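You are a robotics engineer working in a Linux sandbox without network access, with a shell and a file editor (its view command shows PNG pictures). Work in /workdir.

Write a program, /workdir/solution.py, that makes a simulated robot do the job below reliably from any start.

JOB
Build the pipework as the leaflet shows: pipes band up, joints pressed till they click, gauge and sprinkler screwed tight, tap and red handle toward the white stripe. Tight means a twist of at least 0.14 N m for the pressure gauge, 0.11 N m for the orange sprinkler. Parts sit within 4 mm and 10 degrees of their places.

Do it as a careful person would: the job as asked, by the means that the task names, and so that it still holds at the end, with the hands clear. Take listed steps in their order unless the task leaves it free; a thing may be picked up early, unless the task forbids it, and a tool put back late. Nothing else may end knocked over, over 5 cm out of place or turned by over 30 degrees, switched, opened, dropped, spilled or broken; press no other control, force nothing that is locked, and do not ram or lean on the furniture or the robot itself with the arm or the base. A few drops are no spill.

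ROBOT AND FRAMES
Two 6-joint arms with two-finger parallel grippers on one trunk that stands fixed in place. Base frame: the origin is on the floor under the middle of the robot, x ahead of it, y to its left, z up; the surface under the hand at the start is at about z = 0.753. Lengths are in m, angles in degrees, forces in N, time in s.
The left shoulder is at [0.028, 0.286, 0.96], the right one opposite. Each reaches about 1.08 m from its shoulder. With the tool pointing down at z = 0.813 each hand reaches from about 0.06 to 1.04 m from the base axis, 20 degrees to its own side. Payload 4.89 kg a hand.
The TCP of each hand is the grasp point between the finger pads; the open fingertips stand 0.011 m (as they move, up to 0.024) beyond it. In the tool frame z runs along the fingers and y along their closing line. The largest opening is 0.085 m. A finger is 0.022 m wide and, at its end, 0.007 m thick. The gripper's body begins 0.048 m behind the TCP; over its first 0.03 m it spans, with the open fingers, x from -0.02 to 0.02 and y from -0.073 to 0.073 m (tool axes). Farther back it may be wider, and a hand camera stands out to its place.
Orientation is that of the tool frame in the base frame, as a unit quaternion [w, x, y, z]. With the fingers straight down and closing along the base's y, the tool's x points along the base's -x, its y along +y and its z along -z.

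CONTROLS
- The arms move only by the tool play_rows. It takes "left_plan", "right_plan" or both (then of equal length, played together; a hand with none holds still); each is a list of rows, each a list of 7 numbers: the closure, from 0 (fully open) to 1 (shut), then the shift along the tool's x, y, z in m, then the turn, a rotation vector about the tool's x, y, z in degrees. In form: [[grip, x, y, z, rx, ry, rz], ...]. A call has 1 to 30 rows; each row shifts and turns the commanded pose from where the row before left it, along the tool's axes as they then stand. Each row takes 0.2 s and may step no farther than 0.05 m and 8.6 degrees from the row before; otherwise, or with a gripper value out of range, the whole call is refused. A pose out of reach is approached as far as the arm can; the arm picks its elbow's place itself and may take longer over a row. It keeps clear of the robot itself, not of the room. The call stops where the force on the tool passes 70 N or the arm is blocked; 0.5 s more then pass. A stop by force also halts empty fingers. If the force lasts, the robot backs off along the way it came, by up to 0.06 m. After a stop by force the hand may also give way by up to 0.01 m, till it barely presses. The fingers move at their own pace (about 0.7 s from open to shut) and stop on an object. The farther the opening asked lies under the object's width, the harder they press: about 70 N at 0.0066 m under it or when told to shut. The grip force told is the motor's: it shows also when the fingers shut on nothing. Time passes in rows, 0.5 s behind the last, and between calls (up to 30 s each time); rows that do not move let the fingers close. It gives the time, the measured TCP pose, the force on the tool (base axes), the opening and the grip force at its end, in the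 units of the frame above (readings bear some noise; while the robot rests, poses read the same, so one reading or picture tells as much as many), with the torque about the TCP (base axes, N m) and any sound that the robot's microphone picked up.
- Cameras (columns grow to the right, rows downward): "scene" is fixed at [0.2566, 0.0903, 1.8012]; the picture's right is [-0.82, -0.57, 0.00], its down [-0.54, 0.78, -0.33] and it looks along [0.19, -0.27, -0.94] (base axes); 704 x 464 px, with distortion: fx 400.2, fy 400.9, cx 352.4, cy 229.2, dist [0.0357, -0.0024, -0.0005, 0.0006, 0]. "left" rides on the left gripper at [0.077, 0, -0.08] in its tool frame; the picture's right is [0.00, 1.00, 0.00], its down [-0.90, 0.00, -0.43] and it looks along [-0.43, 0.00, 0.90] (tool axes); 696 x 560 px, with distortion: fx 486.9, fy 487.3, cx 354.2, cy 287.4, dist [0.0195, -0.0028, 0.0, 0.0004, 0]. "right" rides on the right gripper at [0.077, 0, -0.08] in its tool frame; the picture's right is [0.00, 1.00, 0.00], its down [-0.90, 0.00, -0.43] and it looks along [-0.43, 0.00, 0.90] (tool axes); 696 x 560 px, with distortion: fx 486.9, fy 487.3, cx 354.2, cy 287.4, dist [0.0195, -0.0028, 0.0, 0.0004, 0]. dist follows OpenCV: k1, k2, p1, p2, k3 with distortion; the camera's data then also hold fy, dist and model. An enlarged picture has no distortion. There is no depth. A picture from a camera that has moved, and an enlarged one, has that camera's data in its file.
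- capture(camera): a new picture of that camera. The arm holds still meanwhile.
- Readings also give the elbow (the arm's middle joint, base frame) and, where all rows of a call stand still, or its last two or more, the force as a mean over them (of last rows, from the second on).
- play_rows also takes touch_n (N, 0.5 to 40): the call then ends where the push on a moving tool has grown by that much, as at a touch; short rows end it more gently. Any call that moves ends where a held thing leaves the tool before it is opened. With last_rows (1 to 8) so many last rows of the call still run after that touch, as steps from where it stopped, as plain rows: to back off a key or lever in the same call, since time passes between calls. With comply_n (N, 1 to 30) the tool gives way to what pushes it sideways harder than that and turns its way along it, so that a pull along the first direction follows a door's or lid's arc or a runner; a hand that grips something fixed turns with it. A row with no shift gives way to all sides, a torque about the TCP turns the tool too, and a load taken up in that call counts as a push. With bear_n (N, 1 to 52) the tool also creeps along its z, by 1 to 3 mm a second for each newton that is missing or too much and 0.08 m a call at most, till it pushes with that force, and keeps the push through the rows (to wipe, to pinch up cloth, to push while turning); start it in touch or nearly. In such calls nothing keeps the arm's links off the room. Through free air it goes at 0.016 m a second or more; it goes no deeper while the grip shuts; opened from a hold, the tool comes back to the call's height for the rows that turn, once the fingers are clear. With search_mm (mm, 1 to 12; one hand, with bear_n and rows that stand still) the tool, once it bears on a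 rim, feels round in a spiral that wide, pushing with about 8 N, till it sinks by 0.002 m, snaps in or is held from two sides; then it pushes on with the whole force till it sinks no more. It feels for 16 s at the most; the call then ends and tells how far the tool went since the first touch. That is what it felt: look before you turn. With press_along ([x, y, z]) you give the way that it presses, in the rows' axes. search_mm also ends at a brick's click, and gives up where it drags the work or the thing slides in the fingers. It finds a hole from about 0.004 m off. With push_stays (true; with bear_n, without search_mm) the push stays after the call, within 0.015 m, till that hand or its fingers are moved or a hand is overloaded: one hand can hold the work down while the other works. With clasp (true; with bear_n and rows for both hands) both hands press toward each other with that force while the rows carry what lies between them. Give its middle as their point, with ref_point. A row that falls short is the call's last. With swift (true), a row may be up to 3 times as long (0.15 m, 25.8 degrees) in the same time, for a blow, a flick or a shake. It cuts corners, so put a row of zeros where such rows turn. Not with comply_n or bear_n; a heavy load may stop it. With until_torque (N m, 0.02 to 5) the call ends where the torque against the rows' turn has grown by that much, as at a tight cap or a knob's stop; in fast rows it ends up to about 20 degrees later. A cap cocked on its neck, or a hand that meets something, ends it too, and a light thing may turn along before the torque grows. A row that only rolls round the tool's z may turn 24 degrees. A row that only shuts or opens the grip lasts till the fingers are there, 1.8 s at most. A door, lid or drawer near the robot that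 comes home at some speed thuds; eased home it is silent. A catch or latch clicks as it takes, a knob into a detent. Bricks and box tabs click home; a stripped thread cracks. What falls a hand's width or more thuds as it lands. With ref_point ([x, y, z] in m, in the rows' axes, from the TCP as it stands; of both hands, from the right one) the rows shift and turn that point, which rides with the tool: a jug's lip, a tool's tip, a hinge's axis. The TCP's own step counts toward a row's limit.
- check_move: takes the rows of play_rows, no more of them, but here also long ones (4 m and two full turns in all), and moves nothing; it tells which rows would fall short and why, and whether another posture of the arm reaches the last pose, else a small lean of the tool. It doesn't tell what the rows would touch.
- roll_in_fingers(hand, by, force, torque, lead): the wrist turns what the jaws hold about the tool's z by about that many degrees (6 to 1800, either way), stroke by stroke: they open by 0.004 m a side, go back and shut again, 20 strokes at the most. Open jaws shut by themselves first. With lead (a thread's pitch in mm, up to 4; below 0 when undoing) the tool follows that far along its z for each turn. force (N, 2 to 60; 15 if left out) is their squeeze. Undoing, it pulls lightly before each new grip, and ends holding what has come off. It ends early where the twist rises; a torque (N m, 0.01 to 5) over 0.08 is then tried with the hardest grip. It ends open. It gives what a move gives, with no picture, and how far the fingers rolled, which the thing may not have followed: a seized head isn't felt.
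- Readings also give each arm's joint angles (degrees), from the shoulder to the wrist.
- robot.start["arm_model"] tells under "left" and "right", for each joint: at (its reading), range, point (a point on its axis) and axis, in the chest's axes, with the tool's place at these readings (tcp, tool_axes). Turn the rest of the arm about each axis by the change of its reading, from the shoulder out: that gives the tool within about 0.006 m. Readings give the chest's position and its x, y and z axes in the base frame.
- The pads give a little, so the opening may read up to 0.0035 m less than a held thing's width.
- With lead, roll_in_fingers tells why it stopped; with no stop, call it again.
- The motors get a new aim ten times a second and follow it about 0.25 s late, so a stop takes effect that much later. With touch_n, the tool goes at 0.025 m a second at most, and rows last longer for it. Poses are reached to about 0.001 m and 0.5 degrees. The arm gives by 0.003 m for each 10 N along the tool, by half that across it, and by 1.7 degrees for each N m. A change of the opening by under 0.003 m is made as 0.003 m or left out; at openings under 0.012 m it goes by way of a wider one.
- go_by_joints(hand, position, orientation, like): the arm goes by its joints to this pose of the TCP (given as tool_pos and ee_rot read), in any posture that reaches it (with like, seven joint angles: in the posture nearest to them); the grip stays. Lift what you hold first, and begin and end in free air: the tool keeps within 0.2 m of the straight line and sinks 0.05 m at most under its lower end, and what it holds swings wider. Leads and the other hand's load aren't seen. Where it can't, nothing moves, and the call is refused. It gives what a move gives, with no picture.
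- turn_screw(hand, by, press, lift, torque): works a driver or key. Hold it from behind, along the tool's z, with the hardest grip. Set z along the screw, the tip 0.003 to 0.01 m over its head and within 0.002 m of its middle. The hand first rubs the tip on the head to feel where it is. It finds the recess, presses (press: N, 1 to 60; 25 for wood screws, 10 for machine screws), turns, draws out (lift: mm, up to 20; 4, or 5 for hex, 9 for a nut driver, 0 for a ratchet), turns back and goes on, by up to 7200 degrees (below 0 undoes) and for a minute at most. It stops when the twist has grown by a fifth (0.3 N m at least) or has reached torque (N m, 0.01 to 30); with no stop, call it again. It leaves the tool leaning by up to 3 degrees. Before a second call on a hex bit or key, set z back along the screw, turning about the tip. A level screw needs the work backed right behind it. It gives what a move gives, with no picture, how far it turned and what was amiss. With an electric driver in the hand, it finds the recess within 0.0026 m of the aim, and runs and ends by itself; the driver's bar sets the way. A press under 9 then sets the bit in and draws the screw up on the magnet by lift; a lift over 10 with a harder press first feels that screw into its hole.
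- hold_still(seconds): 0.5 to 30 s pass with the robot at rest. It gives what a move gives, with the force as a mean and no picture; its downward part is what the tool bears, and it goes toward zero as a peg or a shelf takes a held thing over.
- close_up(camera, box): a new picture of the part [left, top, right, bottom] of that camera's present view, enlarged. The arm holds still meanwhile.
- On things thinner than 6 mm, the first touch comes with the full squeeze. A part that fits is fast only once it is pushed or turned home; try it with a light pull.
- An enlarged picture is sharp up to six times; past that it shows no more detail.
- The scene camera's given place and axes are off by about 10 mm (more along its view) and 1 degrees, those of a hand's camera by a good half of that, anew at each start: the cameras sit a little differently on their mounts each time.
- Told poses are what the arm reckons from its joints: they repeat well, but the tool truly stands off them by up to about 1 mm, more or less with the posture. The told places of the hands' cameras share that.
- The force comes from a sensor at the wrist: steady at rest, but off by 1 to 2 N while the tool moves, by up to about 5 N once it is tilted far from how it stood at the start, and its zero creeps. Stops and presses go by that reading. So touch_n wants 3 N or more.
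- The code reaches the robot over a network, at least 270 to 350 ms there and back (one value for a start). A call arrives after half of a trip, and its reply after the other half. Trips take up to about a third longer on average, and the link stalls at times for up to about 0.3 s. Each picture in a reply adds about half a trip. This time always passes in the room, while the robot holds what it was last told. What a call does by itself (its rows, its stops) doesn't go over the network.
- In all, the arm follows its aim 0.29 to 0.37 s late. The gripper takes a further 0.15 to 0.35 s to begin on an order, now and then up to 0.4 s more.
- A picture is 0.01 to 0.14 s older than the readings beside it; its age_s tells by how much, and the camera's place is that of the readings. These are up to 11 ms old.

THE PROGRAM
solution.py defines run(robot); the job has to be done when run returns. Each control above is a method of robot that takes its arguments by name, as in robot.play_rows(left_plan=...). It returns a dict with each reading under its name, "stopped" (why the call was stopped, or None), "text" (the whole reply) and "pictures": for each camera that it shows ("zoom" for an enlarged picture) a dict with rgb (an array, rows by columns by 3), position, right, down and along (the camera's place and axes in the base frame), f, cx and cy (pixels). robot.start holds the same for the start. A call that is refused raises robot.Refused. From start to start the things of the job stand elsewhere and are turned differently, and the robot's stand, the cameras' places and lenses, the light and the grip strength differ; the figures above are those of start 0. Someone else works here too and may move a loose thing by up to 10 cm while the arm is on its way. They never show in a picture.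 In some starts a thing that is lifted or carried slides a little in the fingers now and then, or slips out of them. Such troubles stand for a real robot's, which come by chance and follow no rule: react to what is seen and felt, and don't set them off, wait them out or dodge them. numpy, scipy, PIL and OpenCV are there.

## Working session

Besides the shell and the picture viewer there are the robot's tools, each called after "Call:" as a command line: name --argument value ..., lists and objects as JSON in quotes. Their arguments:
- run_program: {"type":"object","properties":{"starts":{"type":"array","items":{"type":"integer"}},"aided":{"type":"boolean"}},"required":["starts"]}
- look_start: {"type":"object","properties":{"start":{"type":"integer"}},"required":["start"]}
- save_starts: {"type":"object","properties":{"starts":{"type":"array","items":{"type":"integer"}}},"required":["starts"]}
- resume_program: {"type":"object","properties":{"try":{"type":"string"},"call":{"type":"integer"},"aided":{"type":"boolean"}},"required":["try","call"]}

Start 0 reads:
t: 0.0
left_tool_pos: [0.6412, 0.1462, 1.0143]
left_ee_rot: [0.001, 0.0, 1.0, 0.0]
left_force: [0.0, 0.0, 0.0]
left_wrist_torque: [0.0, 0.0, 0.0]
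left_width: 0.0853
left_finger_force: 0.2
left_joint angles: [13.2, 20.6, 0.0, 84.5, 105.1, 90.0, 13.2]
left_elbow: [0.2041, 0.3789, 1.3579]
right_tool_pos: [0.4968, -0.33, 1.0294]
right_ee_rot: [-0.001, 0.0, 1.0, 0.0]
right_force: [0.0, 0.0, 0.0]
right_wrist_torque: [0.0, 0.0, 0.0]
right_width: 0.0853
right_finger_force: 0.0
right_joint angles: [-5.8, -6.8, 0.0, 113.2, 106.3, 90.0, -5.9]
right_elbow: [0.0111, -0.408, 1.3821]
chest position: [-0.0001, -0.0001, 0.96]
chest axes: [[1.0, 0.0001, 0.0], [-0.0001, 1.0, 0.0], [0.0, 0.0, 1.0]]
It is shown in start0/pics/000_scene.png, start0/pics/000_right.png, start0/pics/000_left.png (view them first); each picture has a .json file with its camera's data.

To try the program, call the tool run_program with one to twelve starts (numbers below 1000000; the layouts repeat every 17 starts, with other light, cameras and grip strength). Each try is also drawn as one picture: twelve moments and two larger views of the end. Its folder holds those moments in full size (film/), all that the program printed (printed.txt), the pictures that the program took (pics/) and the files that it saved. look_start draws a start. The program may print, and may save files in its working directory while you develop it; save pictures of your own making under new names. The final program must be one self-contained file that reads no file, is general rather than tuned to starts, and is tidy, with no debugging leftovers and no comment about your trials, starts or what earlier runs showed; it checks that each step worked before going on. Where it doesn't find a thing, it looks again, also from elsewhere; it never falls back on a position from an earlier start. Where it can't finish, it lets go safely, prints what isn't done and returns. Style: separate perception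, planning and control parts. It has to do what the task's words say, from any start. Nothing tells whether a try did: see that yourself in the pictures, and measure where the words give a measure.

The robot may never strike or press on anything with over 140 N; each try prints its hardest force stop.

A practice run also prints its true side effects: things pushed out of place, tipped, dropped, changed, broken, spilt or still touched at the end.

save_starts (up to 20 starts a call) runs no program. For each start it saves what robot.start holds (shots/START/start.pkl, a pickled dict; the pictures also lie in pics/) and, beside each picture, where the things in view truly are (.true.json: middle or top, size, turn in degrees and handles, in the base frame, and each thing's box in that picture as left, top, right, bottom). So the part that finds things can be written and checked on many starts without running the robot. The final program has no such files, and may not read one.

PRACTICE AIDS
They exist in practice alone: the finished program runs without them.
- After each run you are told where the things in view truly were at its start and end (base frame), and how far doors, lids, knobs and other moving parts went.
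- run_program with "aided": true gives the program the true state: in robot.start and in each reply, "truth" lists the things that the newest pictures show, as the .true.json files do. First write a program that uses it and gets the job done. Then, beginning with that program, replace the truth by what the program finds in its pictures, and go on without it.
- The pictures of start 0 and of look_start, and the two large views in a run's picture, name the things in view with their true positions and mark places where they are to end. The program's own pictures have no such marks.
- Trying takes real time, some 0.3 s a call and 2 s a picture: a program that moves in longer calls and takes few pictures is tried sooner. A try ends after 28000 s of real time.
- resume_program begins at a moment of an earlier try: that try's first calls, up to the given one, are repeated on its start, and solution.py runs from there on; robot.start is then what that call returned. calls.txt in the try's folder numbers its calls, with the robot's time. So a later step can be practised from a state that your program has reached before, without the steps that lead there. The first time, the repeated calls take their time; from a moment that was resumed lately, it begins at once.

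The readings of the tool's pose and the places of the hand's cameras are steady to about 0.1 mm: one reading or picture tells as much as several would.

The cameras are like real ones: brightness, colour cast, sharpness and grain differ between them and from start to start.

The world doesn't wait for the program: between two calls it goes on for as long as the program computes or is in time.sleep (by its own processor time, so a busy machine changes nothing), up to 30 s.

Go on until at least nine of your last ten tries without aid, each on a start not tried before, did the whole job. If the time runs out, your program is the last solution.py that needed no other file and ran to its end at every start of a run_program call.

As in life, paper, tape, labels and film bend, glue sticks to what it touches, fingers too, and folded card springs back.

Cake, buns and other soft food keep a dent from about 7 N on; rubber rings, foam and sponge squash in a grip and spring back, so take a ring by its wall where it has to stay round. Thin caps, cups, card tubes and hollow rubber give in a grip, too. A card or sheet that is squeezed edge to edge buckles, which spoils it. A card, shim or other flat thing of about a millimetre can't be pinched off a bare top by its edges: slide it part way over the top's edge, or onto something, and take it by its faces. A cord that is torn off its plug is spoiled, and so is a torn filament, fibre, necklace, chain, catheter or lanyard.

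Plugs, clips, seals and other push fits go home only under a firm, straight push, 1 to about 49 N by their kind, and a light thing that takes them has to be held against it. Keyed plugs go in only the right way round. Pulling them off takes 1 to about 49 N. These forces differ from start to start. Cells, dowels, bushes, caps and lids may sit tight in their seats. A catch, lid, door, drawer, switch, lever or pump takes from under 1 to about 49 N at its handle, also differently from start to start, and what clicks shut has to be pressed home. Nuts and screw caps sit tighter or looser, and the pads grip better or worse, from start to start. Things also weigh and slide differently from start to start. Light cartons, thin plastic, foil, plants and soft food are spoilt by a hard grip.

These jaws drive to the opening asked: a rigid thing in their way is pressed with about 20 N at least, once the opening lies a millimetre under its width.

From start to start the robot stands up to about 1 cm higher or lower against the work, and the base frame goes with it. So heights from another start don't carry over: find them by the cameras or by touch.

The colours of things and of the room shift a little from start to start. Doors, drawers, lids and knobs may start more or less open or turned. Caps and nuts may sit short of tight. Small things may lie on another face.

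```bash
cd /workdir; ls -laR . | head -60; cat start0/pics/*.json
```

```text
.:
total 16
drwxr-xr-x  4 agent agent 4096 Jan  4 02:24 .
drwxr-xr-x 22 root  root  4096 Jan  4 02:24 ..
drwxr-xr-x  2 agent agent 4096 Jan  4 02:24 pics
drwxr-xr-x  3 agent agent 4096 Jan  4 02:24 start0

./pics:
total 8
drwxr-xr-x 2 agent agent 4096 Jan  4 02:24 .
drwxr-xr-x 4 agent agent 4096 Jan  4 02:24 ..

./start0:
total 12
drwxr-xr-x 3 agent agent 4096 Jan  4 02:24 .
drwxr-xr-x 4 agent agent 4096 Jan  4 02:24 ..
drwxr-xr-x 2 agent agent 4096 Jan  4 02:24 pics

./start0/pics:
total 1464
drwxr-xr-x 2 agent agent   4096 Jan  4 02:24 .
drwxr-xr-x 3 agent agent   4096 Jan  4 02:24 ..
-rw-r--r-- 1 agent agent    264 Jan  1  1970 000_left.json
-rw-r--r-- 1 agent agent 467515 Jan  1  1970 000_left.png
-rw-r--r-- 1 agent agent    270 Jan  1  1970 000_right.json
-rw-r--r-- 1 agent agent 472526 Jan  1  1970 000_right.png
-rw-r--r-- 1 agent agent    277 Jan  1  1970 000_scene.json
-rw-r--r-- 1 agent agent 531400 Jan  1  1970 000_scene.png
{"position": [0.564, 0.146, 1.0926], "right": [-0.0006, 1.0, 0.001], "down": [0.9016, 0.0, 0.4327], "along": [0.4327, 0.0011, -0.9016], "f": 486.9, "cx": 354.2, "cy": 287.4, "fy": 487.3, "dist": [0.0195, -0.0028, 0.0, 0.0004, 0], "model": "radial", "age_s": 0.082}{"position": [0.4204, -0.331, 1.1089], "right": [-0.0009, 1.0, 0.0008], "down": [0.9031, 0.0005, 0.4294], "along": [0.4294, 0.0011, -0.9031], "f": 486.9, "cx": 354.2, "cy": 287.4, "fy": 487.3, "dist": [0.0195, -0.0028, 0.0, 0.0004, 0], "model": "radial", "age_s": 0.081}{"position": [0.2566, 0.0903, 1.8012], "right": [-0.8224, -0.569, 0.0], "down": [-0.5363, 0.7751, -0.3341], "along": [0.1901, -0.2748, -0.9425], "f": 400.2, "cx": 352.4, "cy": 229.2, "fy": 400.9, "dist": [0.0357, -0.0024, -0.0005, 0.0006,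 0], "model": "radial", "age_s": 0.097}
```

View /workdir/start0/pics/000_scene.png

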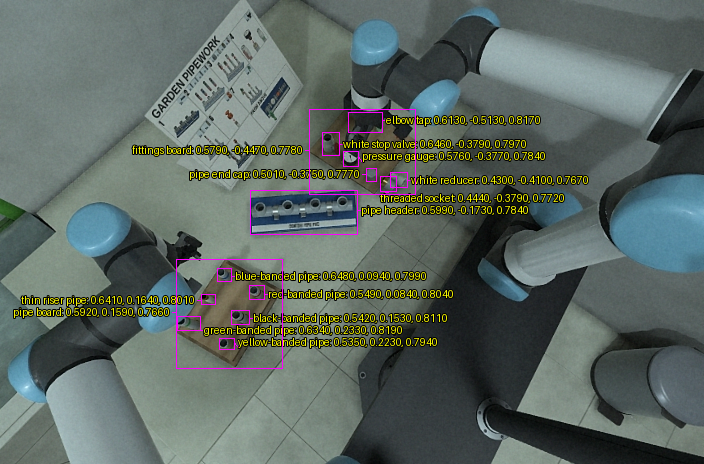

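View /workdir/start0/pics/000_right.png

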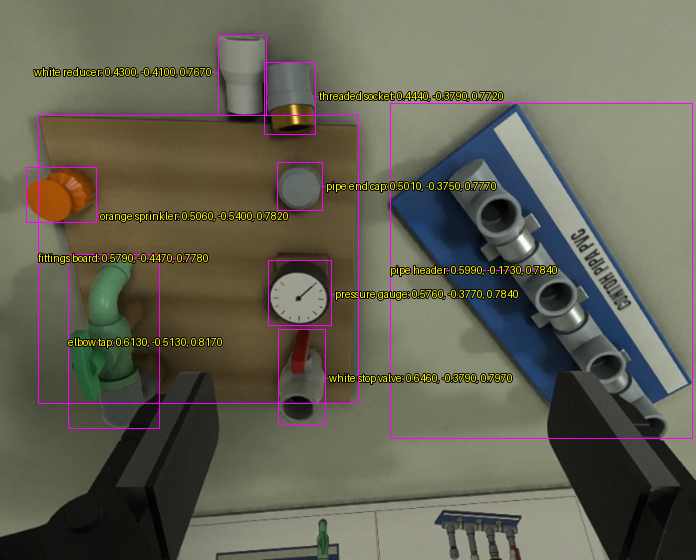

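View /workdir/start0/pics/000_left.png

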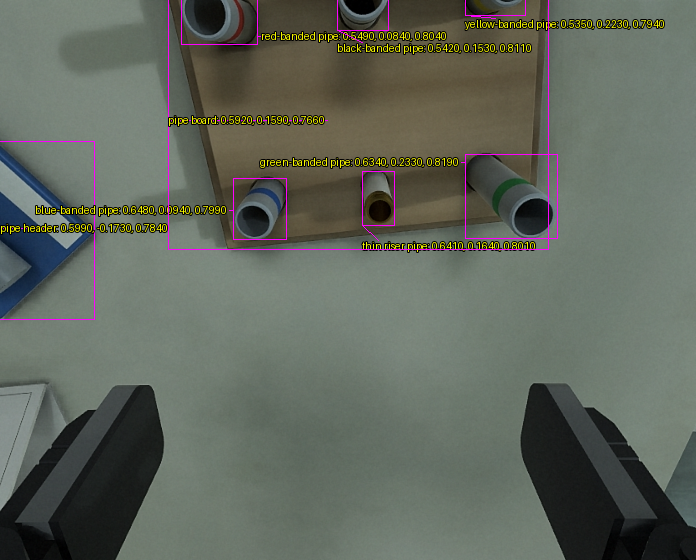

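Call:
save_starts --starts '[0,1,2,3,4,5,6,7,8,9,10,11,12,13,14,15,16]'

```text
shots/0: start.pkl, pics/000_scene.true.json, pics/000_right.true.json, pics/000_left.true.json
shots/1: start.pkl, pics/000_scene.true.json, pics/000_right.true.json, pics/000_left.true.json
shots/2: start.pkl, pics/000_scene.true.json, pics/000_right.true.json, pics/000_left.true.json
start 3: the simulator could not run this start; take another
shots/4: start.pkl, pics/000_scene.true.json, pics/000_right.true.json, pics/000_left.true.json
shots/5: start.pkl, pics/000_scene.true.json, pics/000_right.true.json, pics/000_left.true.json
shots/6: start.pkl, pics/000_scene.true.json, pics/000_right.true.json, pics/000_left.true.json
shots/7: start.pkl, pics/000_scene.true.json, pics/000_right.true.json, pics/000_left.true.json
shots/8: start.pkl, pics/000_scene.true.json, pics/000_right.true.json, pics/000_left.true.json
shots/9: start.pkl, pics/000_scene.true.json, pics/000_right.true.json, pics/000_left.true.json
shots/10: start.pkl, pics/000_scene.true.json, pics/000_right.true.json, pics/000_left.true.json
shots/11: start.pkl, pics/000_scene.true.json, pics/000_right.true.json, pics/000_left.true.json
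shots/12: start.pkl, pics/000_scene.true.json, pics/000_right.true.json, pics/000_left.true.json
shots/13: start.pkl, pics/000_scene.true.json, pics/000_right.true.json, pics/000_left.true.json
shots/14: start.pkl, pics/000_scene.true.json, pics/000_right.true.json, pics/000_left.true.json
shots/15: start.pkl, pics/000_scene.true.json, pics/000_right.true.json, pics/000_left.true.json
shots/16: start.pkl, pics/000_scene.true.json, pics/000_right.true.json, pics/000_left.true.json
```

```bash
cd /workdir; nproc; free -g; python3 -c "import cv2,scipy,numpy,sys;print(cv2.__version__,scipy.__version__,numpy.__version__,sys.version)"; pip list 2>/dev/null | head -50; ls -R shots | head -30; cat shots/0/pics/*scene.true.json
```

```text
2
               total        used        free      shared  buff/cache   available
Mem:               3           0           3           0           0           3
Swap:              0           0           0
4.12.0 1.16.1 2.3.5 3.13.15 (main, Aug  5 2026, 12:25:43) [GCC 15.3.0]
shots:
0
1
10
11
12
13
14
15
16
2
4
5
6
7
8
9

shots/0:
pics
start.pkl

shots/0/pics:
000_left.json
000_left.png
000_left.true.json
000_right.json
000_right.png
000_right.true.json
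000_scene.json
{"time_s": 0.0, "things": [{"name": "pipe header", "centre": [0.599, -0.173, 0.784], "size": [0.3, 0.11, 0.063], "yaw": -141.0, "tilt": 0, "foot_top_z": [0.753, 0.816], "box": [250, 190, 357, 234]}, {"name": "red-banded pipe", "centre": [0.549, 0.084, 0.804], "size": [0.022, 0.021, 0.08], "yaw": -84.0, "tilt": 0, "foot_top_z": [0.764, 0.844], "box": [249, 285, 264, 299]}, {"name": "white stop valve", "centre": [0.646, -0.379, 0.797], "size": [0.036, 0.055, 0.062], "yaw": -91.0, "tilt": 0, "foot_top_z": [0.766, 0.828], "box": [322, 132, 339, 155]}, {"name": "yellow-banded pipe", "centre": [0.535, 0.223, 0.794], "size": [0.022, 0.021, 0.06], "yaw": -84.0, "tilt": 0, "foot_top_z": [0.764, 0.824], "box": [219, 338, 234, 349]}, {"name": "elbow tap", "centre": [0.613, -0.513, 0.817], "size": [0.03, 0.126, 0.081], "yaw": -92.0, "tilt": 1, "foot_top_z": [0.776, 0.859], "box": [348, 112, 382, 132]}, {"name": "blue-banded pipe", "centre": [0.648, 0.094, 0.799], "size": [0.022, 0.021, 0.07], "yaw": -84.0, "tilt": 0, "foot_top_z": [0.764, 0.834], "box": [217, 268, 231, 281]}, {"name": "threaded socket", "centre": [0.444, -0.379, 0.772], "size": [0.031, 0.03, 0.038], "yaw": 97.0, "tilt": 71, "foot_top_z": [0.751, 0.793], "box": [380, 176, 396, 191]}, {"name": "pressure gauge", "centre": [0.576, -0.377, 0.784], "size": [0.045, 0.044, 0.039], "yaw": -91.0, "tilt": 0, "foot_top_z": [0.764, 0.803], "box": [343, 151, 358, 166]}, {"name": "green-banded pipe", "centre": [0.634, 0.233, 0.819], "size": [0.022, 0.021, 0.11], "yaw": -84.0, "tilt": 0, "foot_top_z": [0.764, 0.874], "box": [177, 316, 200, 330]}, {"name": "white reducer", "centre": [0.43, -0.41, 0.767], "size": [0.029, 0.028, 0.044], "yaw": 89.0, "tilt": 97, "foot_top_z": [0.746, 0.788], "box": [390, 172, 407, 187]},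 {"name": "thin riser pipe", "centre": [0.641, 0.164, 0.801], "size": [0.016, 0.016, 0.075], "yaw": -84.0, "tilt": 0, "foot_top_z": [0.764, 0.839], "box": [201, 294, 215, 304]}, {"name": "orange sprinkler", "centre": [0.506, -0.54, 0.782], "size": [0.03, 0.03, 0.036], "yaw": 158.0, "tilt": 0, "foot_top_z": [0.764, 0.8]}, {"name": "black-banded pipe", "centre": [0.542, 0.153, 0.811], "size": [0.022, 0.021, 0.095], "yaw": -84.0, "tilt": 0, "foot_top_z": [0.764, 0.859], "box": [231, 310, 249, 324]}, {"name": "pipe end cap", "centre": [0.501, -0.375, 0.777], "size": [0.029, 0.028, 0.026], "yaw": -91.0, "tilt": 0, "foot_top_z": [0.764, 0.79], "box": [366, 168, 376, 181]}, {"name": "pipe board", "centre": [0.592, 0.159, 0.766], "size": [0.22, 0.18, 0.027], "yaw": -84.0, "tilt": 0, "foot_top_z": [0.753, 0.78], "box": [176, 259, 282, 368]}, {"name": "fittings board", "centre": [0.579, -0.447, 0.778], "size": [0.22, 0.24, 0.05], "yaw": -91.0, "tilt": 0, "foot_top_z": [0.753, 0.802], "box": [309, 109, 415, 194]}]}
```

```bash
cd /workdir; cat > tools_show.py <<'E'
import json,glob,pickle
for s in [0,1,2,4,5,6,7,8,9,10,11,12,13,14,15,16]:
    T={}
    for c in ['scene','left','right']:
        for t in json.load(open(f'shots/{s}/pics/000_{c}.true.json'))['things']: T[t['name']]=t
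    print('---',s)
    for n in sorted(T):
        t=T[n]; print('  %-20s'%n,t['centre'],t['size'],t['yaw'],t['tilt'],t['foot_top_z'],{k:v for k,v in t.items() if k not in('name','centre','size','yaw','tilt','foot_top_z','box')} or '')
E
python3 tools_show.py | head -150; python3 - <<'E'
import pickle
d=pickle.load(open('/workdir/shots/0/start.pkl','rb'))
for k,v in d.items():
    if k=='pictures':
        for c,p in v.items(): print(c,{a:(b if a!='rgb' else b.shape) for a,b in p.items()})
    else: print(k,repr(v))
E
```

```text
--- 0
  black-banded pipe    [0.542, 0.153, 0.811] [0.022, 0.021, 0.095] -84.0 0 [0.764, 0.859] 
  blue-banded pipe     [0.648, 0.094, 0.799] [0.022, 0.021, 0.07] -84.0 0 [0.764, 0.834] 
  elbow tap            [0.613, -0.513, 0.817] [0.03, 0.126, 0.081] -92.0 1 [0.776, 0.859] 
  fittings board       [0.579, -0.447, 0.778] [0.22, 0.24, 0.05] -91.0 0 [0.753, 0.802] 
  green-banded pipe    [0.634, 0.233, 0.819] [0.022, 0.021, 0.11] -84.0 0 [0.764, 0.874] 
  orange sprinkler     [0.506, -0.54, 0.782] [0.03, 0.03, 0.036] 158.0 0 [0.764, 0.8] 
  pipe board           [0.592, 0.159, 0.766] [0.22, 0.18, 0.027] -84.0 0 [0.753, 0.78] 
  pipe end cap         [0.501, -0.375, 0.777] [0.029, 0.028, 0.026] -91.0 0 [0.764, 0.79] 
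  pipe header          [0.599, -0.173, 0.784] [0.3, 0.11, 0.063] -141.0 0 [0.753, 0.816] 
  pressure gauge       [0.576, -0.377, 0.784] [0.045, 0.044, 0.039] -91.0 0 [0.764, 0.803] 
  red-banded pipe      [0.549, 0.084, 0.804] [0.022, 0.021, 0.08] -84.0 0 [0.764, 0.844] 
  thin riser pipe      [0.641, 0.164, 0.801] [0.016, 0.016, 0.075] -84.0 0 [0.764, 0.839] 
  threaded socket      [0.444, -0.379, 0.772] [0.031, 0.03, 0.038] 97.0 71 [0.751, 0.793] 
  white reducer        [0.43, -0.41, 0.767] [0.029, 0.028, 0.044] 89.0 97 [0.746, 0.788] 
  white stop valve     [0.646, -0.379, 0.797] [0.036, 0.055, 0.062] -91.0 0 [0.766, 0.828] 
  yellow-banded pipe   [0.535, 0.223, 0.794] [0.022, 0.021, 0.06] -84.0 0 [0.764, 0.824] 
--- 1
  black-banded pipe    [0.492, 0.402, 0.805] [0.022, 0.021, 0.095] -91.0 0 [0.758, 0.853] 
  blue-banded pipe     [0.591, 0.33, 0.793] [0.022, 0.021, 0.07] -91.0 0 [0.758, 0.828] 
  elbow tap            [0.798, -0.232, 0.811] [0.03, 0.126, 0.081] -75.0 1 [0.77, 0.853] 
  fittings board       [0.747, -0.179, 0.772] [0.22, 0.24, 0.05] -75.0 0 [0.747, 0.796] 
  green-banded pipe    [0.593, 0.47, 0.813] [0.022, 0.021, 0.11] -91.0 0 [0.758, 0.868] 
  orange sprinkler     [0.614, -0.236, 0.762] [0.03, 0.03, 0.036] 100.0 93 [0.741, 0.782] 
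  pipe board           [0.542, 0.401, 0.76] [0.22, 0.18, 0.027] -91.0 0 [0.747, 0.774] 
  pipe end cap         [0.652, -0.131, 0.771] [0.029, 0.028, 0.026] -75.0 0 [0.758, 0.784] 
  pipe header          [0.665, 0.102, 0.778] [0.3, 0.11, 0.063] -87.0 0 [0.747, 0.81] 
  pressure gauge       [0.724, -0.112, 0.778] [0.045, 0.044, 0.039] -75.0 0 [0.758, 0.797] 
  red-banded pipe      [0.491, 0.332, 0.798] [0.022, 0.021, 0.08] -91.0 0 [0.758, 0.838] 
  thin riser pipe      [0.592, 0.4, 0.795] [0.016, 0.016, 0.075] -91.0 0 [0.758, 0.833] 
  threaded socket      [0.763, -0.185, 0.773] [0.031, 0.03, 0.038] 180.0 90 [0.758, 0.788] 
  white reducer        [0.716, -0.277, 0.771] [0.029, 0.028, 0.044] 25.0 97 [0.755, 0.788] 
  white stop valve     [0.792, -0.094, 0.791] [0.036, 0.055, 0.062] -75.0 0 [0.76, 0.822] 
  yellow-banded pipe   [0.493, 0.472, 0.788] [0.022, 0.021, 0.06] -91.0 0 [0.758, 0.818] 
--- 2
  black-banded pipe    [0.424, 0.343, 0.814] [0.022, 0.021, 0.095] -65.0 0 [0.767, 0.862] 
  blue-banded pipe     [0.545, 0.323, 0.802] [0.022, 0.021, 0.07] -65.0 0 [0.767, 0.837] 
  elbow tap            [0.6, -0.308, 0.821] [0.03, 0.126, 0.081] -82.0 1 [0.779, 0.862] 
  fittings board       [0.555, -0.249, 0.781] [0.22, 0.24, 0.05] -82.0 0 [0.756, 0.805] 
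  green-banded pipe    [0.485, 0.45, 0.822] [0.022, 0.021, 0.11] -65.0 0 [0.767, 0.877] 
  orange sprinkler     [0.501, -0.349, 0.785] [0.03, 0.03, 0.036] 157.0 0 [0.767, 0.803] 
  pipe board           [0.47, 0.365, 0.769] [0.22, 0.18, 0.027] -65.0 0 [0.756, 0.783] 
  pipe end cap         [0.467, -0.19, 0.78] [0.029, 0.028, 0.026] -82.0 0 [0.767, 0.793] 
  pipe header          [0.482, 0.054, 0.787] [0.3, 0.11, 0.063] 78.0 0 [0.756, 0.819] 
  pressure gauge       [0.541, -0.18, 0.787] [0.045, 0.044, 0.039] -82.0 0 [0.767, 0.806] 
  red-banded pipe      [0.455, 0.28, 0.807] [0.022, 0.021, 0.08] -65.0 0 [0.767, 0.847] 
  thin riser pipe      [0.515, 0.386, 0.804] [0.016, 0.016, 0.075] -65.0 0 [0.767, 0.842] 
  threaded socket      [0.63, -0.239, 0.786] [0.031, 0.03, 0.038] -82.0 0 [0.767, 0.805] 
  white reducer        [0.496, -0.244, 0.78] [0.029, 0.028, 0.044] 165.0 97 [0.764, 0.797] 
  white stop valve     [0.611, -0.171, 0.8] [0.036, 0.055, 0.062] -82.0 0 [0.769, 0.831] 
  yellow-banded pipe   [0.394, 0.407, 0.797] [0.022, 0.021, 0.06] -65.0 0 [0.767, 0.827] 
--- 4
  black-banded pipe    [0.57, 0.221, 0.813] [0.022, 0.021, 0.095] -90.0 0 [0.765, 0.86] 
  blue-banded pipe     [0.67, 0.151, 0.8] [0.022, 0.021, 0.07] -90.0 0 [0.765, 0.835] 
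  elbow tap            [0.667, -0.454, 0.819] [0.03, 0.126, 0.081] -95.0 1 [0.778, 0.861] 
  fittings board       [0.637, -0.386, 0.779] [0.22, 0.24, 0.05] -95.0 0 [0.754, 0.804] 
  green-banded pipe    [0.67, 0.291, 0.82] [0.022, 0.021, 0.11] -90.0 0 [0.765, 0.875] 
  orange sprinkler     [0.503, -0.33, 0.772] [0.03, 0.03, 0.036] -108.0 0 [0.754, 0.79] 
  pipe board           [0.62, 0.221, 0.768] [0.22, 0.18, 0.027] -90.0 0 [0.754, 0.781] 
  pipe end cap         [0.563, -0.31, 0.778] [0.029, 0.028, 0.026] -95.0 0 [0.765, 0.791] 
  pipe header          [0.621, -0.085, 0.786] [0.3, 0.11, 0.063] 50.0 0 [0.754, 0.817] 
  pressure gauge       [0.637, -0.316, 0.786] [0.045, 0.044, 0.039] -95.0 0 [0.766, 0.805] 
  red-banded pipe      [0.57, 0.151, 0.805] [0.022, 0.021, 0.08] -90.0 0 [0.765, 0.845] 
  thin riser pipe      [0.67, 0.221, 0.803] [0.016, 0.016, 0.075] -90.0 0 [0.765, 0.84] 
  threaded socket      [0.54, -0.47, 0.781] [0.031, 0.03, 0.038] -151.0 90 [0.765, 0.796] 
  white reducer        [0.456, -0.413, 0.768] [0.029, 0.028, 0.044] -162.0 97 [0.749, 0.788] 
  white stop valve     [0.707, -0.322, 0.798] [0.036, 0.055, 0.062] -95.0 0 [0.767, 0.829] 
  yellow-banded pipe   [0.57, 0.291, 0.795] [0.022, 0.021, 0.06] -90.0 0 [0.765, 0.825] 
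--- 5
  black-banded pipe    [0.596, 0.366, 0.817] [0.022, 0.021, 0.095] -71.0 0 [0.769, 0.864] 
  blue-banded pipe     [0.713, 0.332, 0.804] [0.022, 0.021, 0.07] -71.0 0 [0.769, 0.839] 
  elbow tap            [0.732, -0.293, 0.823] [0.03, 0.126, 0.081] -89.0 1 [0.781, 0.864] 
  fittings board       [0.695, -0.228, 0.783] [0.22, 0.24, 0.05] -89.0 0 [0.758, 0.808] 
  green-banded pipe    [0.668, 0.464, 0.824] [0.022, 0.021, 0.11] -71.0 0 [0.769, 0.879] 
  orange sprinkler     [0.635, -0.268, 0.787] [0.03, 0.03, 0.036] -76.0 0 [0.769, 0.805] 
  pipe board           [0.643, 0.382, 0.772] [0.22, 0.18, 0.027] -71.0 0 [0.758, 0.785] 
  pipe end cap         [0.614, -0.16, 0.782] [0.029, 0.028, 0.026] -89.0 0 [0.769, 0.795] 
  pipe header          [0.598, 0.061, 0.79] [0.3, 0.11, 0.063] 95.0 0 [0.758, 0.821] 
  pressure gauge       [0.689, -0.159, 0.789] [0.045, 0.044, 0.039] -89.0 0 [0.77, 0.809] 
  red-banded pipe      [0.618, 0.3, 0.809] [0.022, 0.021, 0.08] -71.0 0 [0.769, 0.849] 
  thin riser pipe      [0.691, 0.398, 0.807] [0.016, 0.016, 0.075] -71.0 0 [0.769, 0.844] 
  threaded socket      [0.779, -0.235, 0.784] [0.031, 0.03, 0.038] 79.0 90 [0.769, 0.799] 
  white reducer        [0.588, -0.225, 0.783] [0.029, 0.028, 0.044] -176.0 97 [0.766, 0.799] 
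  white stop valve     [0.759, -0.157, 0.802] [0.036, 0.055, 0.062] -89.0 0 [0.771, 0.833] 
  yellow-banded pipe   [0.573, 0.432, 0.799] [0.022, 0.021, 0.06] -71.0 0 [0.769, 0.829] 
--- 6
  black-banded pipe    [0.601, 0.234, 0.813] [0.022, 0.021, 0.095] -83.0 0 [0.765, 0.86] 
  blue-banded pipe     [0.709, 0.175, 0.8] [0.022, 0.021, 0.07] -83.0 0 [0.765, 0.835] 
  elbow tap            [0.744, -0.454, 0.819] [0.03, 0.126, 0.081] -87.0 1 [0.778, 0.861] 
  fittings board       [0.705, -0.391, 0.779] [0.22, 0.24, 0.05] -87.0 0 [0.754, 0.804] 
  green-banded pipe    [0.693, 0.315, 0.82] [0.022, 0.021, 0.11] -83.0 0 [0.765, 0.875] 
  orange sprinkler     [0.569, -0.433, 0.772] [0.03, 0.03, 0.036] -171.0 0 [0.754, 0.79] 
  pipe board           [0.651, 0.239, 0.768] [0.22, 0.18, 0.027] -83.0 0 [0.754, 0.781] 
  pipe end cap         [0.622, -0.325, 0.778] [0.029, 0.028, 0.026] -87.0 0 [0.765, 0.791] 
  pipe header          [0.699, -0.097, 0.786] [0.3, 0.11, 0.063] -33.0 0 [0.754, 0.817] 
  pressure gauge       [0.696, -0.321, 0.786] [0.045, 0.044, 0.039] -87.0 0 [0.766, 0.805] 
  red-banded pipe      [0.609, 0.164, 0.805] [0.022, 0.021, 0.08] -83.0 0 [0.765, 0.845] 
  thin riser pipe      [0.701, 0.245, 0.803] [0.016, 0.016, 0.075] -83.0 0 [0.765, 0.84] 
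  threaded socket      [0.78, -0.387, 0.784] [0.031, 0.03, 0.038] -87.0 0 [0.765, 0.803] 
  white reducer        [0.645, -0.496, 0.779] [0.029, 0.028, 0.044] 127.0 97 [0.762, 0.796] 
  white stop valve     [0.767, -0.318, 0.798] [0.036, 0.055, 0.062] -87.0 0 [0.767, 0.829] 
  yellow-banded pipe   [0.593, 0.303, 0.795] [0.022, 0.021, 0.06] -83.0 0 [0.765, 0.825] 
--- 7
  black-banded pipe    [0.573, 0.254, 0.805] [0.022, 0.021, 0.095] -75.0 0 [0.758, 0.853] 
  blue-banded pipe     [0.688, 0.213, 0.793] [0.022, 0.021, 0.07] -75.0 0 [0.758, 0.828] 
  elbow tap            [0.769, -0.388, 0.812] [0.03, 0.126, 0.081] -83.0 1 [0.77, 0.853] 
  fittings board       [0.726, -0.328, 0.772] [0.22, 0.24, 0.05] -83.0 0 [0.747, 0.796] 
  green-banded pipe    [0.651, 0.348, 0.813] [0.022, 0.021, 0.11] -75.0 0 [0.758, 0.868] 
  orange sprinkler     [0.583, -0.305, 0.769] [0.03, 0.03, 0.036] 18.0 25 [0.746, 0.792] 
  pipe board           [0.621, 0.267, 0.76] [0.22, 0.18, 0.027] -75.0 0 [0.747, 0.774] 
  pipe end cap         [0.638, -0.268, 0.771] [0.029, 0.028, 0.026] -83.0 0 [0.758, 0.784] 
  pipe header          [0.667, -0.063, 0.778] [0.3, 0.11, 0.063] 142.0 0 [0.747, 0.81] 
  pressure gauge       [0.712, -0.259, 0.778] [0.045, 0.044, 0.039] -83.0 0 [0.758, 0.797] 
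  red-banded pipe      [0.591, 0.186, 0.798] [0.022, 0.021, 0.08] -75.0 0 [0.758, 0.838] 
  thin riser pipe      [0.669, 0.28, 0.795] [0.016, 0.016, 0.075] -75.0 0 [0.758, 0.833] 
  threaded socket      [0.8, -0.319, 0.777] [0.031, 0.03, 0.038] -83.0 0 [0.758, 0.796] 
  white reducer        [0.57, -0.401, 0.761] [0.029, 0.028, 0.044] -152.0 97 [0.739, 0.783] 
  white stop valve     [0.782, -0.251, 0.791] [0.036, 0.055, 0.062] -83.0 0 [0.76, 0.822] 
  yellow-banded pipe   [0.554, 0.321, 0.788] [0.022, 0.021, 0.06] -75.0 0 [0.758, 0.818] 
--- 8
  black-banded pipe    [0.653, 0.127, 0.801] [0.022, 0.021, 0.095] -119.0 0 [0.753, 0.848] 
  blue-banded pipe     [0.708, 0.018, 0.788] [0.022, 0.021, 0.07] -119.0 0 [0.753, 0.823] 
  elbow tap            [0.66, -0.552, 0.807] [0.03, 0.126, 0.081] -104.0 1 [0.766, 0.849] 
  fittings board       [0.641, -0.481, 0.767] [0.22, 0.24, 0.05] -104.0 0 [0.742, 0.792] 
  green-banded pipe    [0.775, 0.141, 0.808] [0.022, 0.021, 0.11] -119.0 0 [0.753, 0.863] 
  orange sprinkler     [0.557, -0.496, 0.771] [0.03, 0.03, 0.036] -125.0 0 [0.753, 0.789] 
  pipe board           [0.697, 0.103, 0.756] [0.22, 0.18, 0.027] -119.0 0 [0.742, 0.769] 
  pipe end cap         [0.581, -0.393, 0.766] [0.029, 0.028, 0.026] -104.0 0 [0.753, 0.779] 
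  pipe header          [0.678, -0.198, 0.774] [0.3, 0.11, 0.063] -46.0 0 [0.742, 0.805] 
  pressure gauge       [0.653, -0.411, 0.774] [0.045, 0.044, 0.039] -104.0 0 [0.754, 0.793] 
  red-banded pipe      [0.62, 0.065, 0.793] [0.022, 0.021, 0.08] -119.0 0 [0.753, 0.833] 
  thin riser pipe      [0.741, 0.079, 0.791] [0.016, 0.016, 0.075] -119.0 0 [0.753, 0.828] 
  threaded socket      [0.721, -0.487, 0.769] [0.031, 0.03, 0.038] 97.0 90 [0.753, 0.784] 
  white reducer        [0.658, -0.489, 0.767] [0.029, 0.028, 0.044] -123.0 97 [0.75, 0.784] 
  white stop valve     [0.722, -0.429, 0.786] [0.036, 0.055, 0.062] -104.0 0 [0.755, 0.817] 
  yellow-banded pipe   [0.687, 0.188, 0.783] [0.022, 0.021, 0.06] -119.0 0 [0.753, 0.813] 
--- 9
  black-banded pipe    [0.434, 0.459, 0.805] [0.022, 0.021, 0.095] -75.0 0 [0.758, 0.853] 
  blue-banded pipe     [0.549, 0.417, 0.793] [0.022, 0.021, 0.07] -75.0 0 [0.758, 0.828] 
  elbow tap            [0.702, -0.201, 0.811] [0.03, 0.126, 0.081] -78.0 1 [0.77, 0.853] 
  fittings board       [0.653, -0.145, 0.771] [0.22, 0.24, 0.05] -78.0 0 [0.747, 0.796] 
  green-banded pipe    [0.513, 0.553, 0.813] [0.022, 0.021, 0.11] -75.0 0 [0.758, 0.868] 
  orange sprinkler     [0.555, -0.246, 0.776] [0.03, 0.03, 0.036] 101.0 0 [0.758, 0.794] 
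  pipe board           [0.483, 0.472, 0.76] [0.22, 0.18, 0.027] -75.0 0 [0.747, 0.774] 
  pipe end cap         [0.559, -0.094, 0.771] [0.029, 0.028, 0.026] -78.0 0 [0.758, 0.784] 
  pipe header          [0.571, 0.139, 0.778] [0.3, 0.11, 0.063] -61.0 0 [0.747, 0.81] 
  pressure gauge       [0.633, -0.078, 0.778] [0.045, 0.044, 0.039] -78.0 0 [0.758, 0.797] 
  red-banded pipe      [0.452, 0.392, 0.798] [0.022, 0.021, 0.08] -75.0 0 [0.758, 0.838] 
  thin riser pipe      [0.531, 0.485, 0.795] [0.016, 0.016, 0.075] -75.0 0 [0.758, 0.833] 
  threaded socket      [0.708, -0.128, 0.773] [0.031, 0.03, 0.038] -29.0 90 [0.758, 0.788] 
stopped None
text 't: 0.0\nleft_tool_pos: [0.6412, 0.1462, 1.0143]\nleft_ee_rot: [0.001, 0.0, 1.0, 0.0]\nleft_force: [0.0, 0.0, 0.0]\nleft_wrist_torque: [0.0, 0.0, 0.0]\nleft_width: 0.0853\nleft_finger_force: 0.2\nleft_joint angles: [13.2, 20.6, 0.0, 84.5, 105.1, 90.0, 13.2]\nleft_elbow: [0.2041, 0.3789, 1.3579]\nright_tool_pos: [0.4968, -0.33, 1.0294]\nright_ee_rot: [-0.001, 0.0, 1.0, 0.0]\nright_force: [0.0, 0.0, 0.0]\nright_wrist_torque: [0.0, 0.0, 0.0]\nright_width: 0.0853\nright_finger_force: 0.0\nright_joint angles: [-5.8, -6.8, 0.0, 113.2, 106.3, 90.0, -5.9]\nright_elbow: [0.0111, -0.408, 1.3821]\nchest position: [-0.0001, -0.0001, 0.96]\nchest axes: [[1.0, 0.0001, 0.0], [-0.0001, 1.0, 0.0], [0.0, 0.0, 1.0]]'
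t 0.0
left_tool_pos [0.6412, 0.1462, 1.0143]
left_ee_rot [0.001, 0.0, 1.0, 0.0]
left_force [0.0, 0.0, 0.0]
left_wrist_torque [0.0, 0.0, 0.0]
left_width 0.0853
left_finger_force 0.2
left_joint angles [13.2, 20.6, 0.0, 84.5, 105.1, 90.0, 13.2]
left_elbow [0.2041, 0.3789, 1.3579]
right_tool_pos [0.4968, -0.33, 1.0294]
right_ee_rot [-0.001, 0.0, 1.0, 0.0]
right_force [0.0, 0.0, 0.0]
right_wrist_torque [0.0, 0.0, 0.0]
right_width 0.0853
right_finger_force 0.0
right_joint angles [-5.8, -6.8, 0.0, 113.2, 106.3, 90.0, -5.9]
right_elbow [0.0111, -0.408, 1.3821]
chest position [-0.0001, -0.0001, 0.96]
chest axes [[1.0, 0.0001, 0.0], [-0.0001, 1.0, 0.0], [0.0, 0.0, 1.0]]
scene {'position': array([0.2566, 0.0903, 1.8012]), 'right': array([-0.8224, -0.569 ,  0.    ]), 'down': array([-0.5363,  0.7751, -0.3341]), 'along': array([ 0.1901, -0.2748, -0.9425]), 'f': 400.2, 'cx': 352.4, 'cy': 229.2, 'fy': 400.9, 'dist': array([ 0.0357, -0.0024, -0.0005,  0.0006,  0.    ]), 'model': 'radial', 'age_s': 0.097, 'rgb': (464, 704, 3)}
right {'position': array([ 0.4204, -0.331 ,  1.1089]), 'right': array([-9.e-04,  1.e+00,  8.e-04]), 'down': array([9.031e-01, 5.000e-04, 4.294e-01]), 'along': array([ 0.4294,  0.0011, -0.9031]), 'f': 486.9, 'cx': 354.2, 'cy': 287.4, 'fy': 487.3, 'dist': array([ 0.0195, -0.0028,  0.    ,  0.0004,  0.    ]), 'model': 'radial', 'age_s': 0.081, 'rgb': (560, 696, 3)}
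left {'position': array([0.564 , 0.146 , 1.0926]), 'right': array([-6.e-04,  1.e+00,  1.e-03]), 'down': array([0.9016, 0.    , 0.4327]), 'along': array([ 0.4327,  0.0011, -0.9016]), 'f': 486.9, 'cx': 354.2, 'cy': 287.4, 'fy': 487.3, 'dist': array([ 0.0195, -0.0028,  0.    ,  0.0004,  0.    ]), 'model': 'radial', 'age_s': 0.082, 'rgb': (560, 696, 3)}
arm_model {'left': {'at': [13.2, 20.57, 0.0, 84.48, 105.14, 90.03, 13.2], 'range': [[-170.0, 170.0], [-95.0, 112.0], [0.0, 0.0], [2.0, 164.0], [-66.0, 273.0], [-170.0, 170.0], [-175.0, 175.0]], 'point': [[0.06, 0.42, 0.0], [0.0285, 0.2856, 0.0], [0.0285, 0.2856, 0.0], [0.2038, 0.3791, 0.3979], [0.5723, 0.2927, 0.2962], [0.5433, 0.169, 0.2962], [0.6409, 0.1462, 0.1964]], 'axis': [[0.0, 0.0, -1.0], [0.2283, 0.9736, 0.0], [0.0, 0.0, 0.0], [0.2283, 0.9736, 0.0], [-0.2283, -0.9736, 0.0], [0.9736, -0.2283, 0.0017], [-0.0018, -0.0002, 1.0]], 'slides': [False, False, False, False, False, False, False], 'tcp': [0.6411, 0.1462, 0.0543], 'tool_axes': [[-1.0, -0.0001, -0.0018], [-0.0001, 1.0, 0.0002], [0.0018, 0.0002, -1.0]]}, 'right': {'at': [-5.85, -6.79, 0.0, 113.17, 106.28, 90.01, -5.87], 'range': [[-170.0, 170.0], [-95.0, 112.0], [0.0, 0.0], [2.0, 164.0], [-66.0, 273.0], [-170.0, 170.0], [-175.0, 175.0]], 'point': [[0.06, -0.42, 0.0], [0.0741, -0.2827, 0.0], [0.0741, -0.2827, 0.0], [0.0107, -0.4079, 0.422], [0.3848, -0.4462, 0.3115], [0.3978, -0.3199, 0.3115], [0.4971, -0.3301, 0.2113]], 'axis': [[0.0, 0.0, 1.0], [0.1018, 0.9948, 0.0], [0.0, 0.0, 0.0], [0.1018, 0.9948, 0.0], [-0.1018, -0.9948, 0.0], [-0.9948, 0.1018, 0.0018], [-0.0018, 0.0001, -1.0]], 'slides': [False, False, False, False, False, False, False], 'tcp': [0.4968, -0.3301, 0.0693], 'tool_axes': [[-1.0, -0.0004, 0.0018], [-0.0004, 1.0, 0.0001], [-0.0018, 0.0001, -1.0]]}}
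```

```bash
cd /workdir; mkdir -p v; python3 - <<'E'
import cv2,numpy as np
S=[0,1,2,4,5,6,7,8,9,10,11,12,13,14,15,16]
for k in range(0,16,8):
    ims=[cv2.imread(f'shots/{s}/pics/000_scene.png') for s in S[k:k+8]]
    for i,s in zip(ims,S[k:k+8]): cv2.putText(i,str(s),(5,25),0,1,(0,0,255),2)
    ims=[cv2.resize(i,(704,464)) for i in ims]
    cv2.imwrite(f'v/sc{k}.jpg',np.vstack([np.hstack(ims[j:j+2]) for j in range(0,8,2)]))
E
```

```text
(no output)
```

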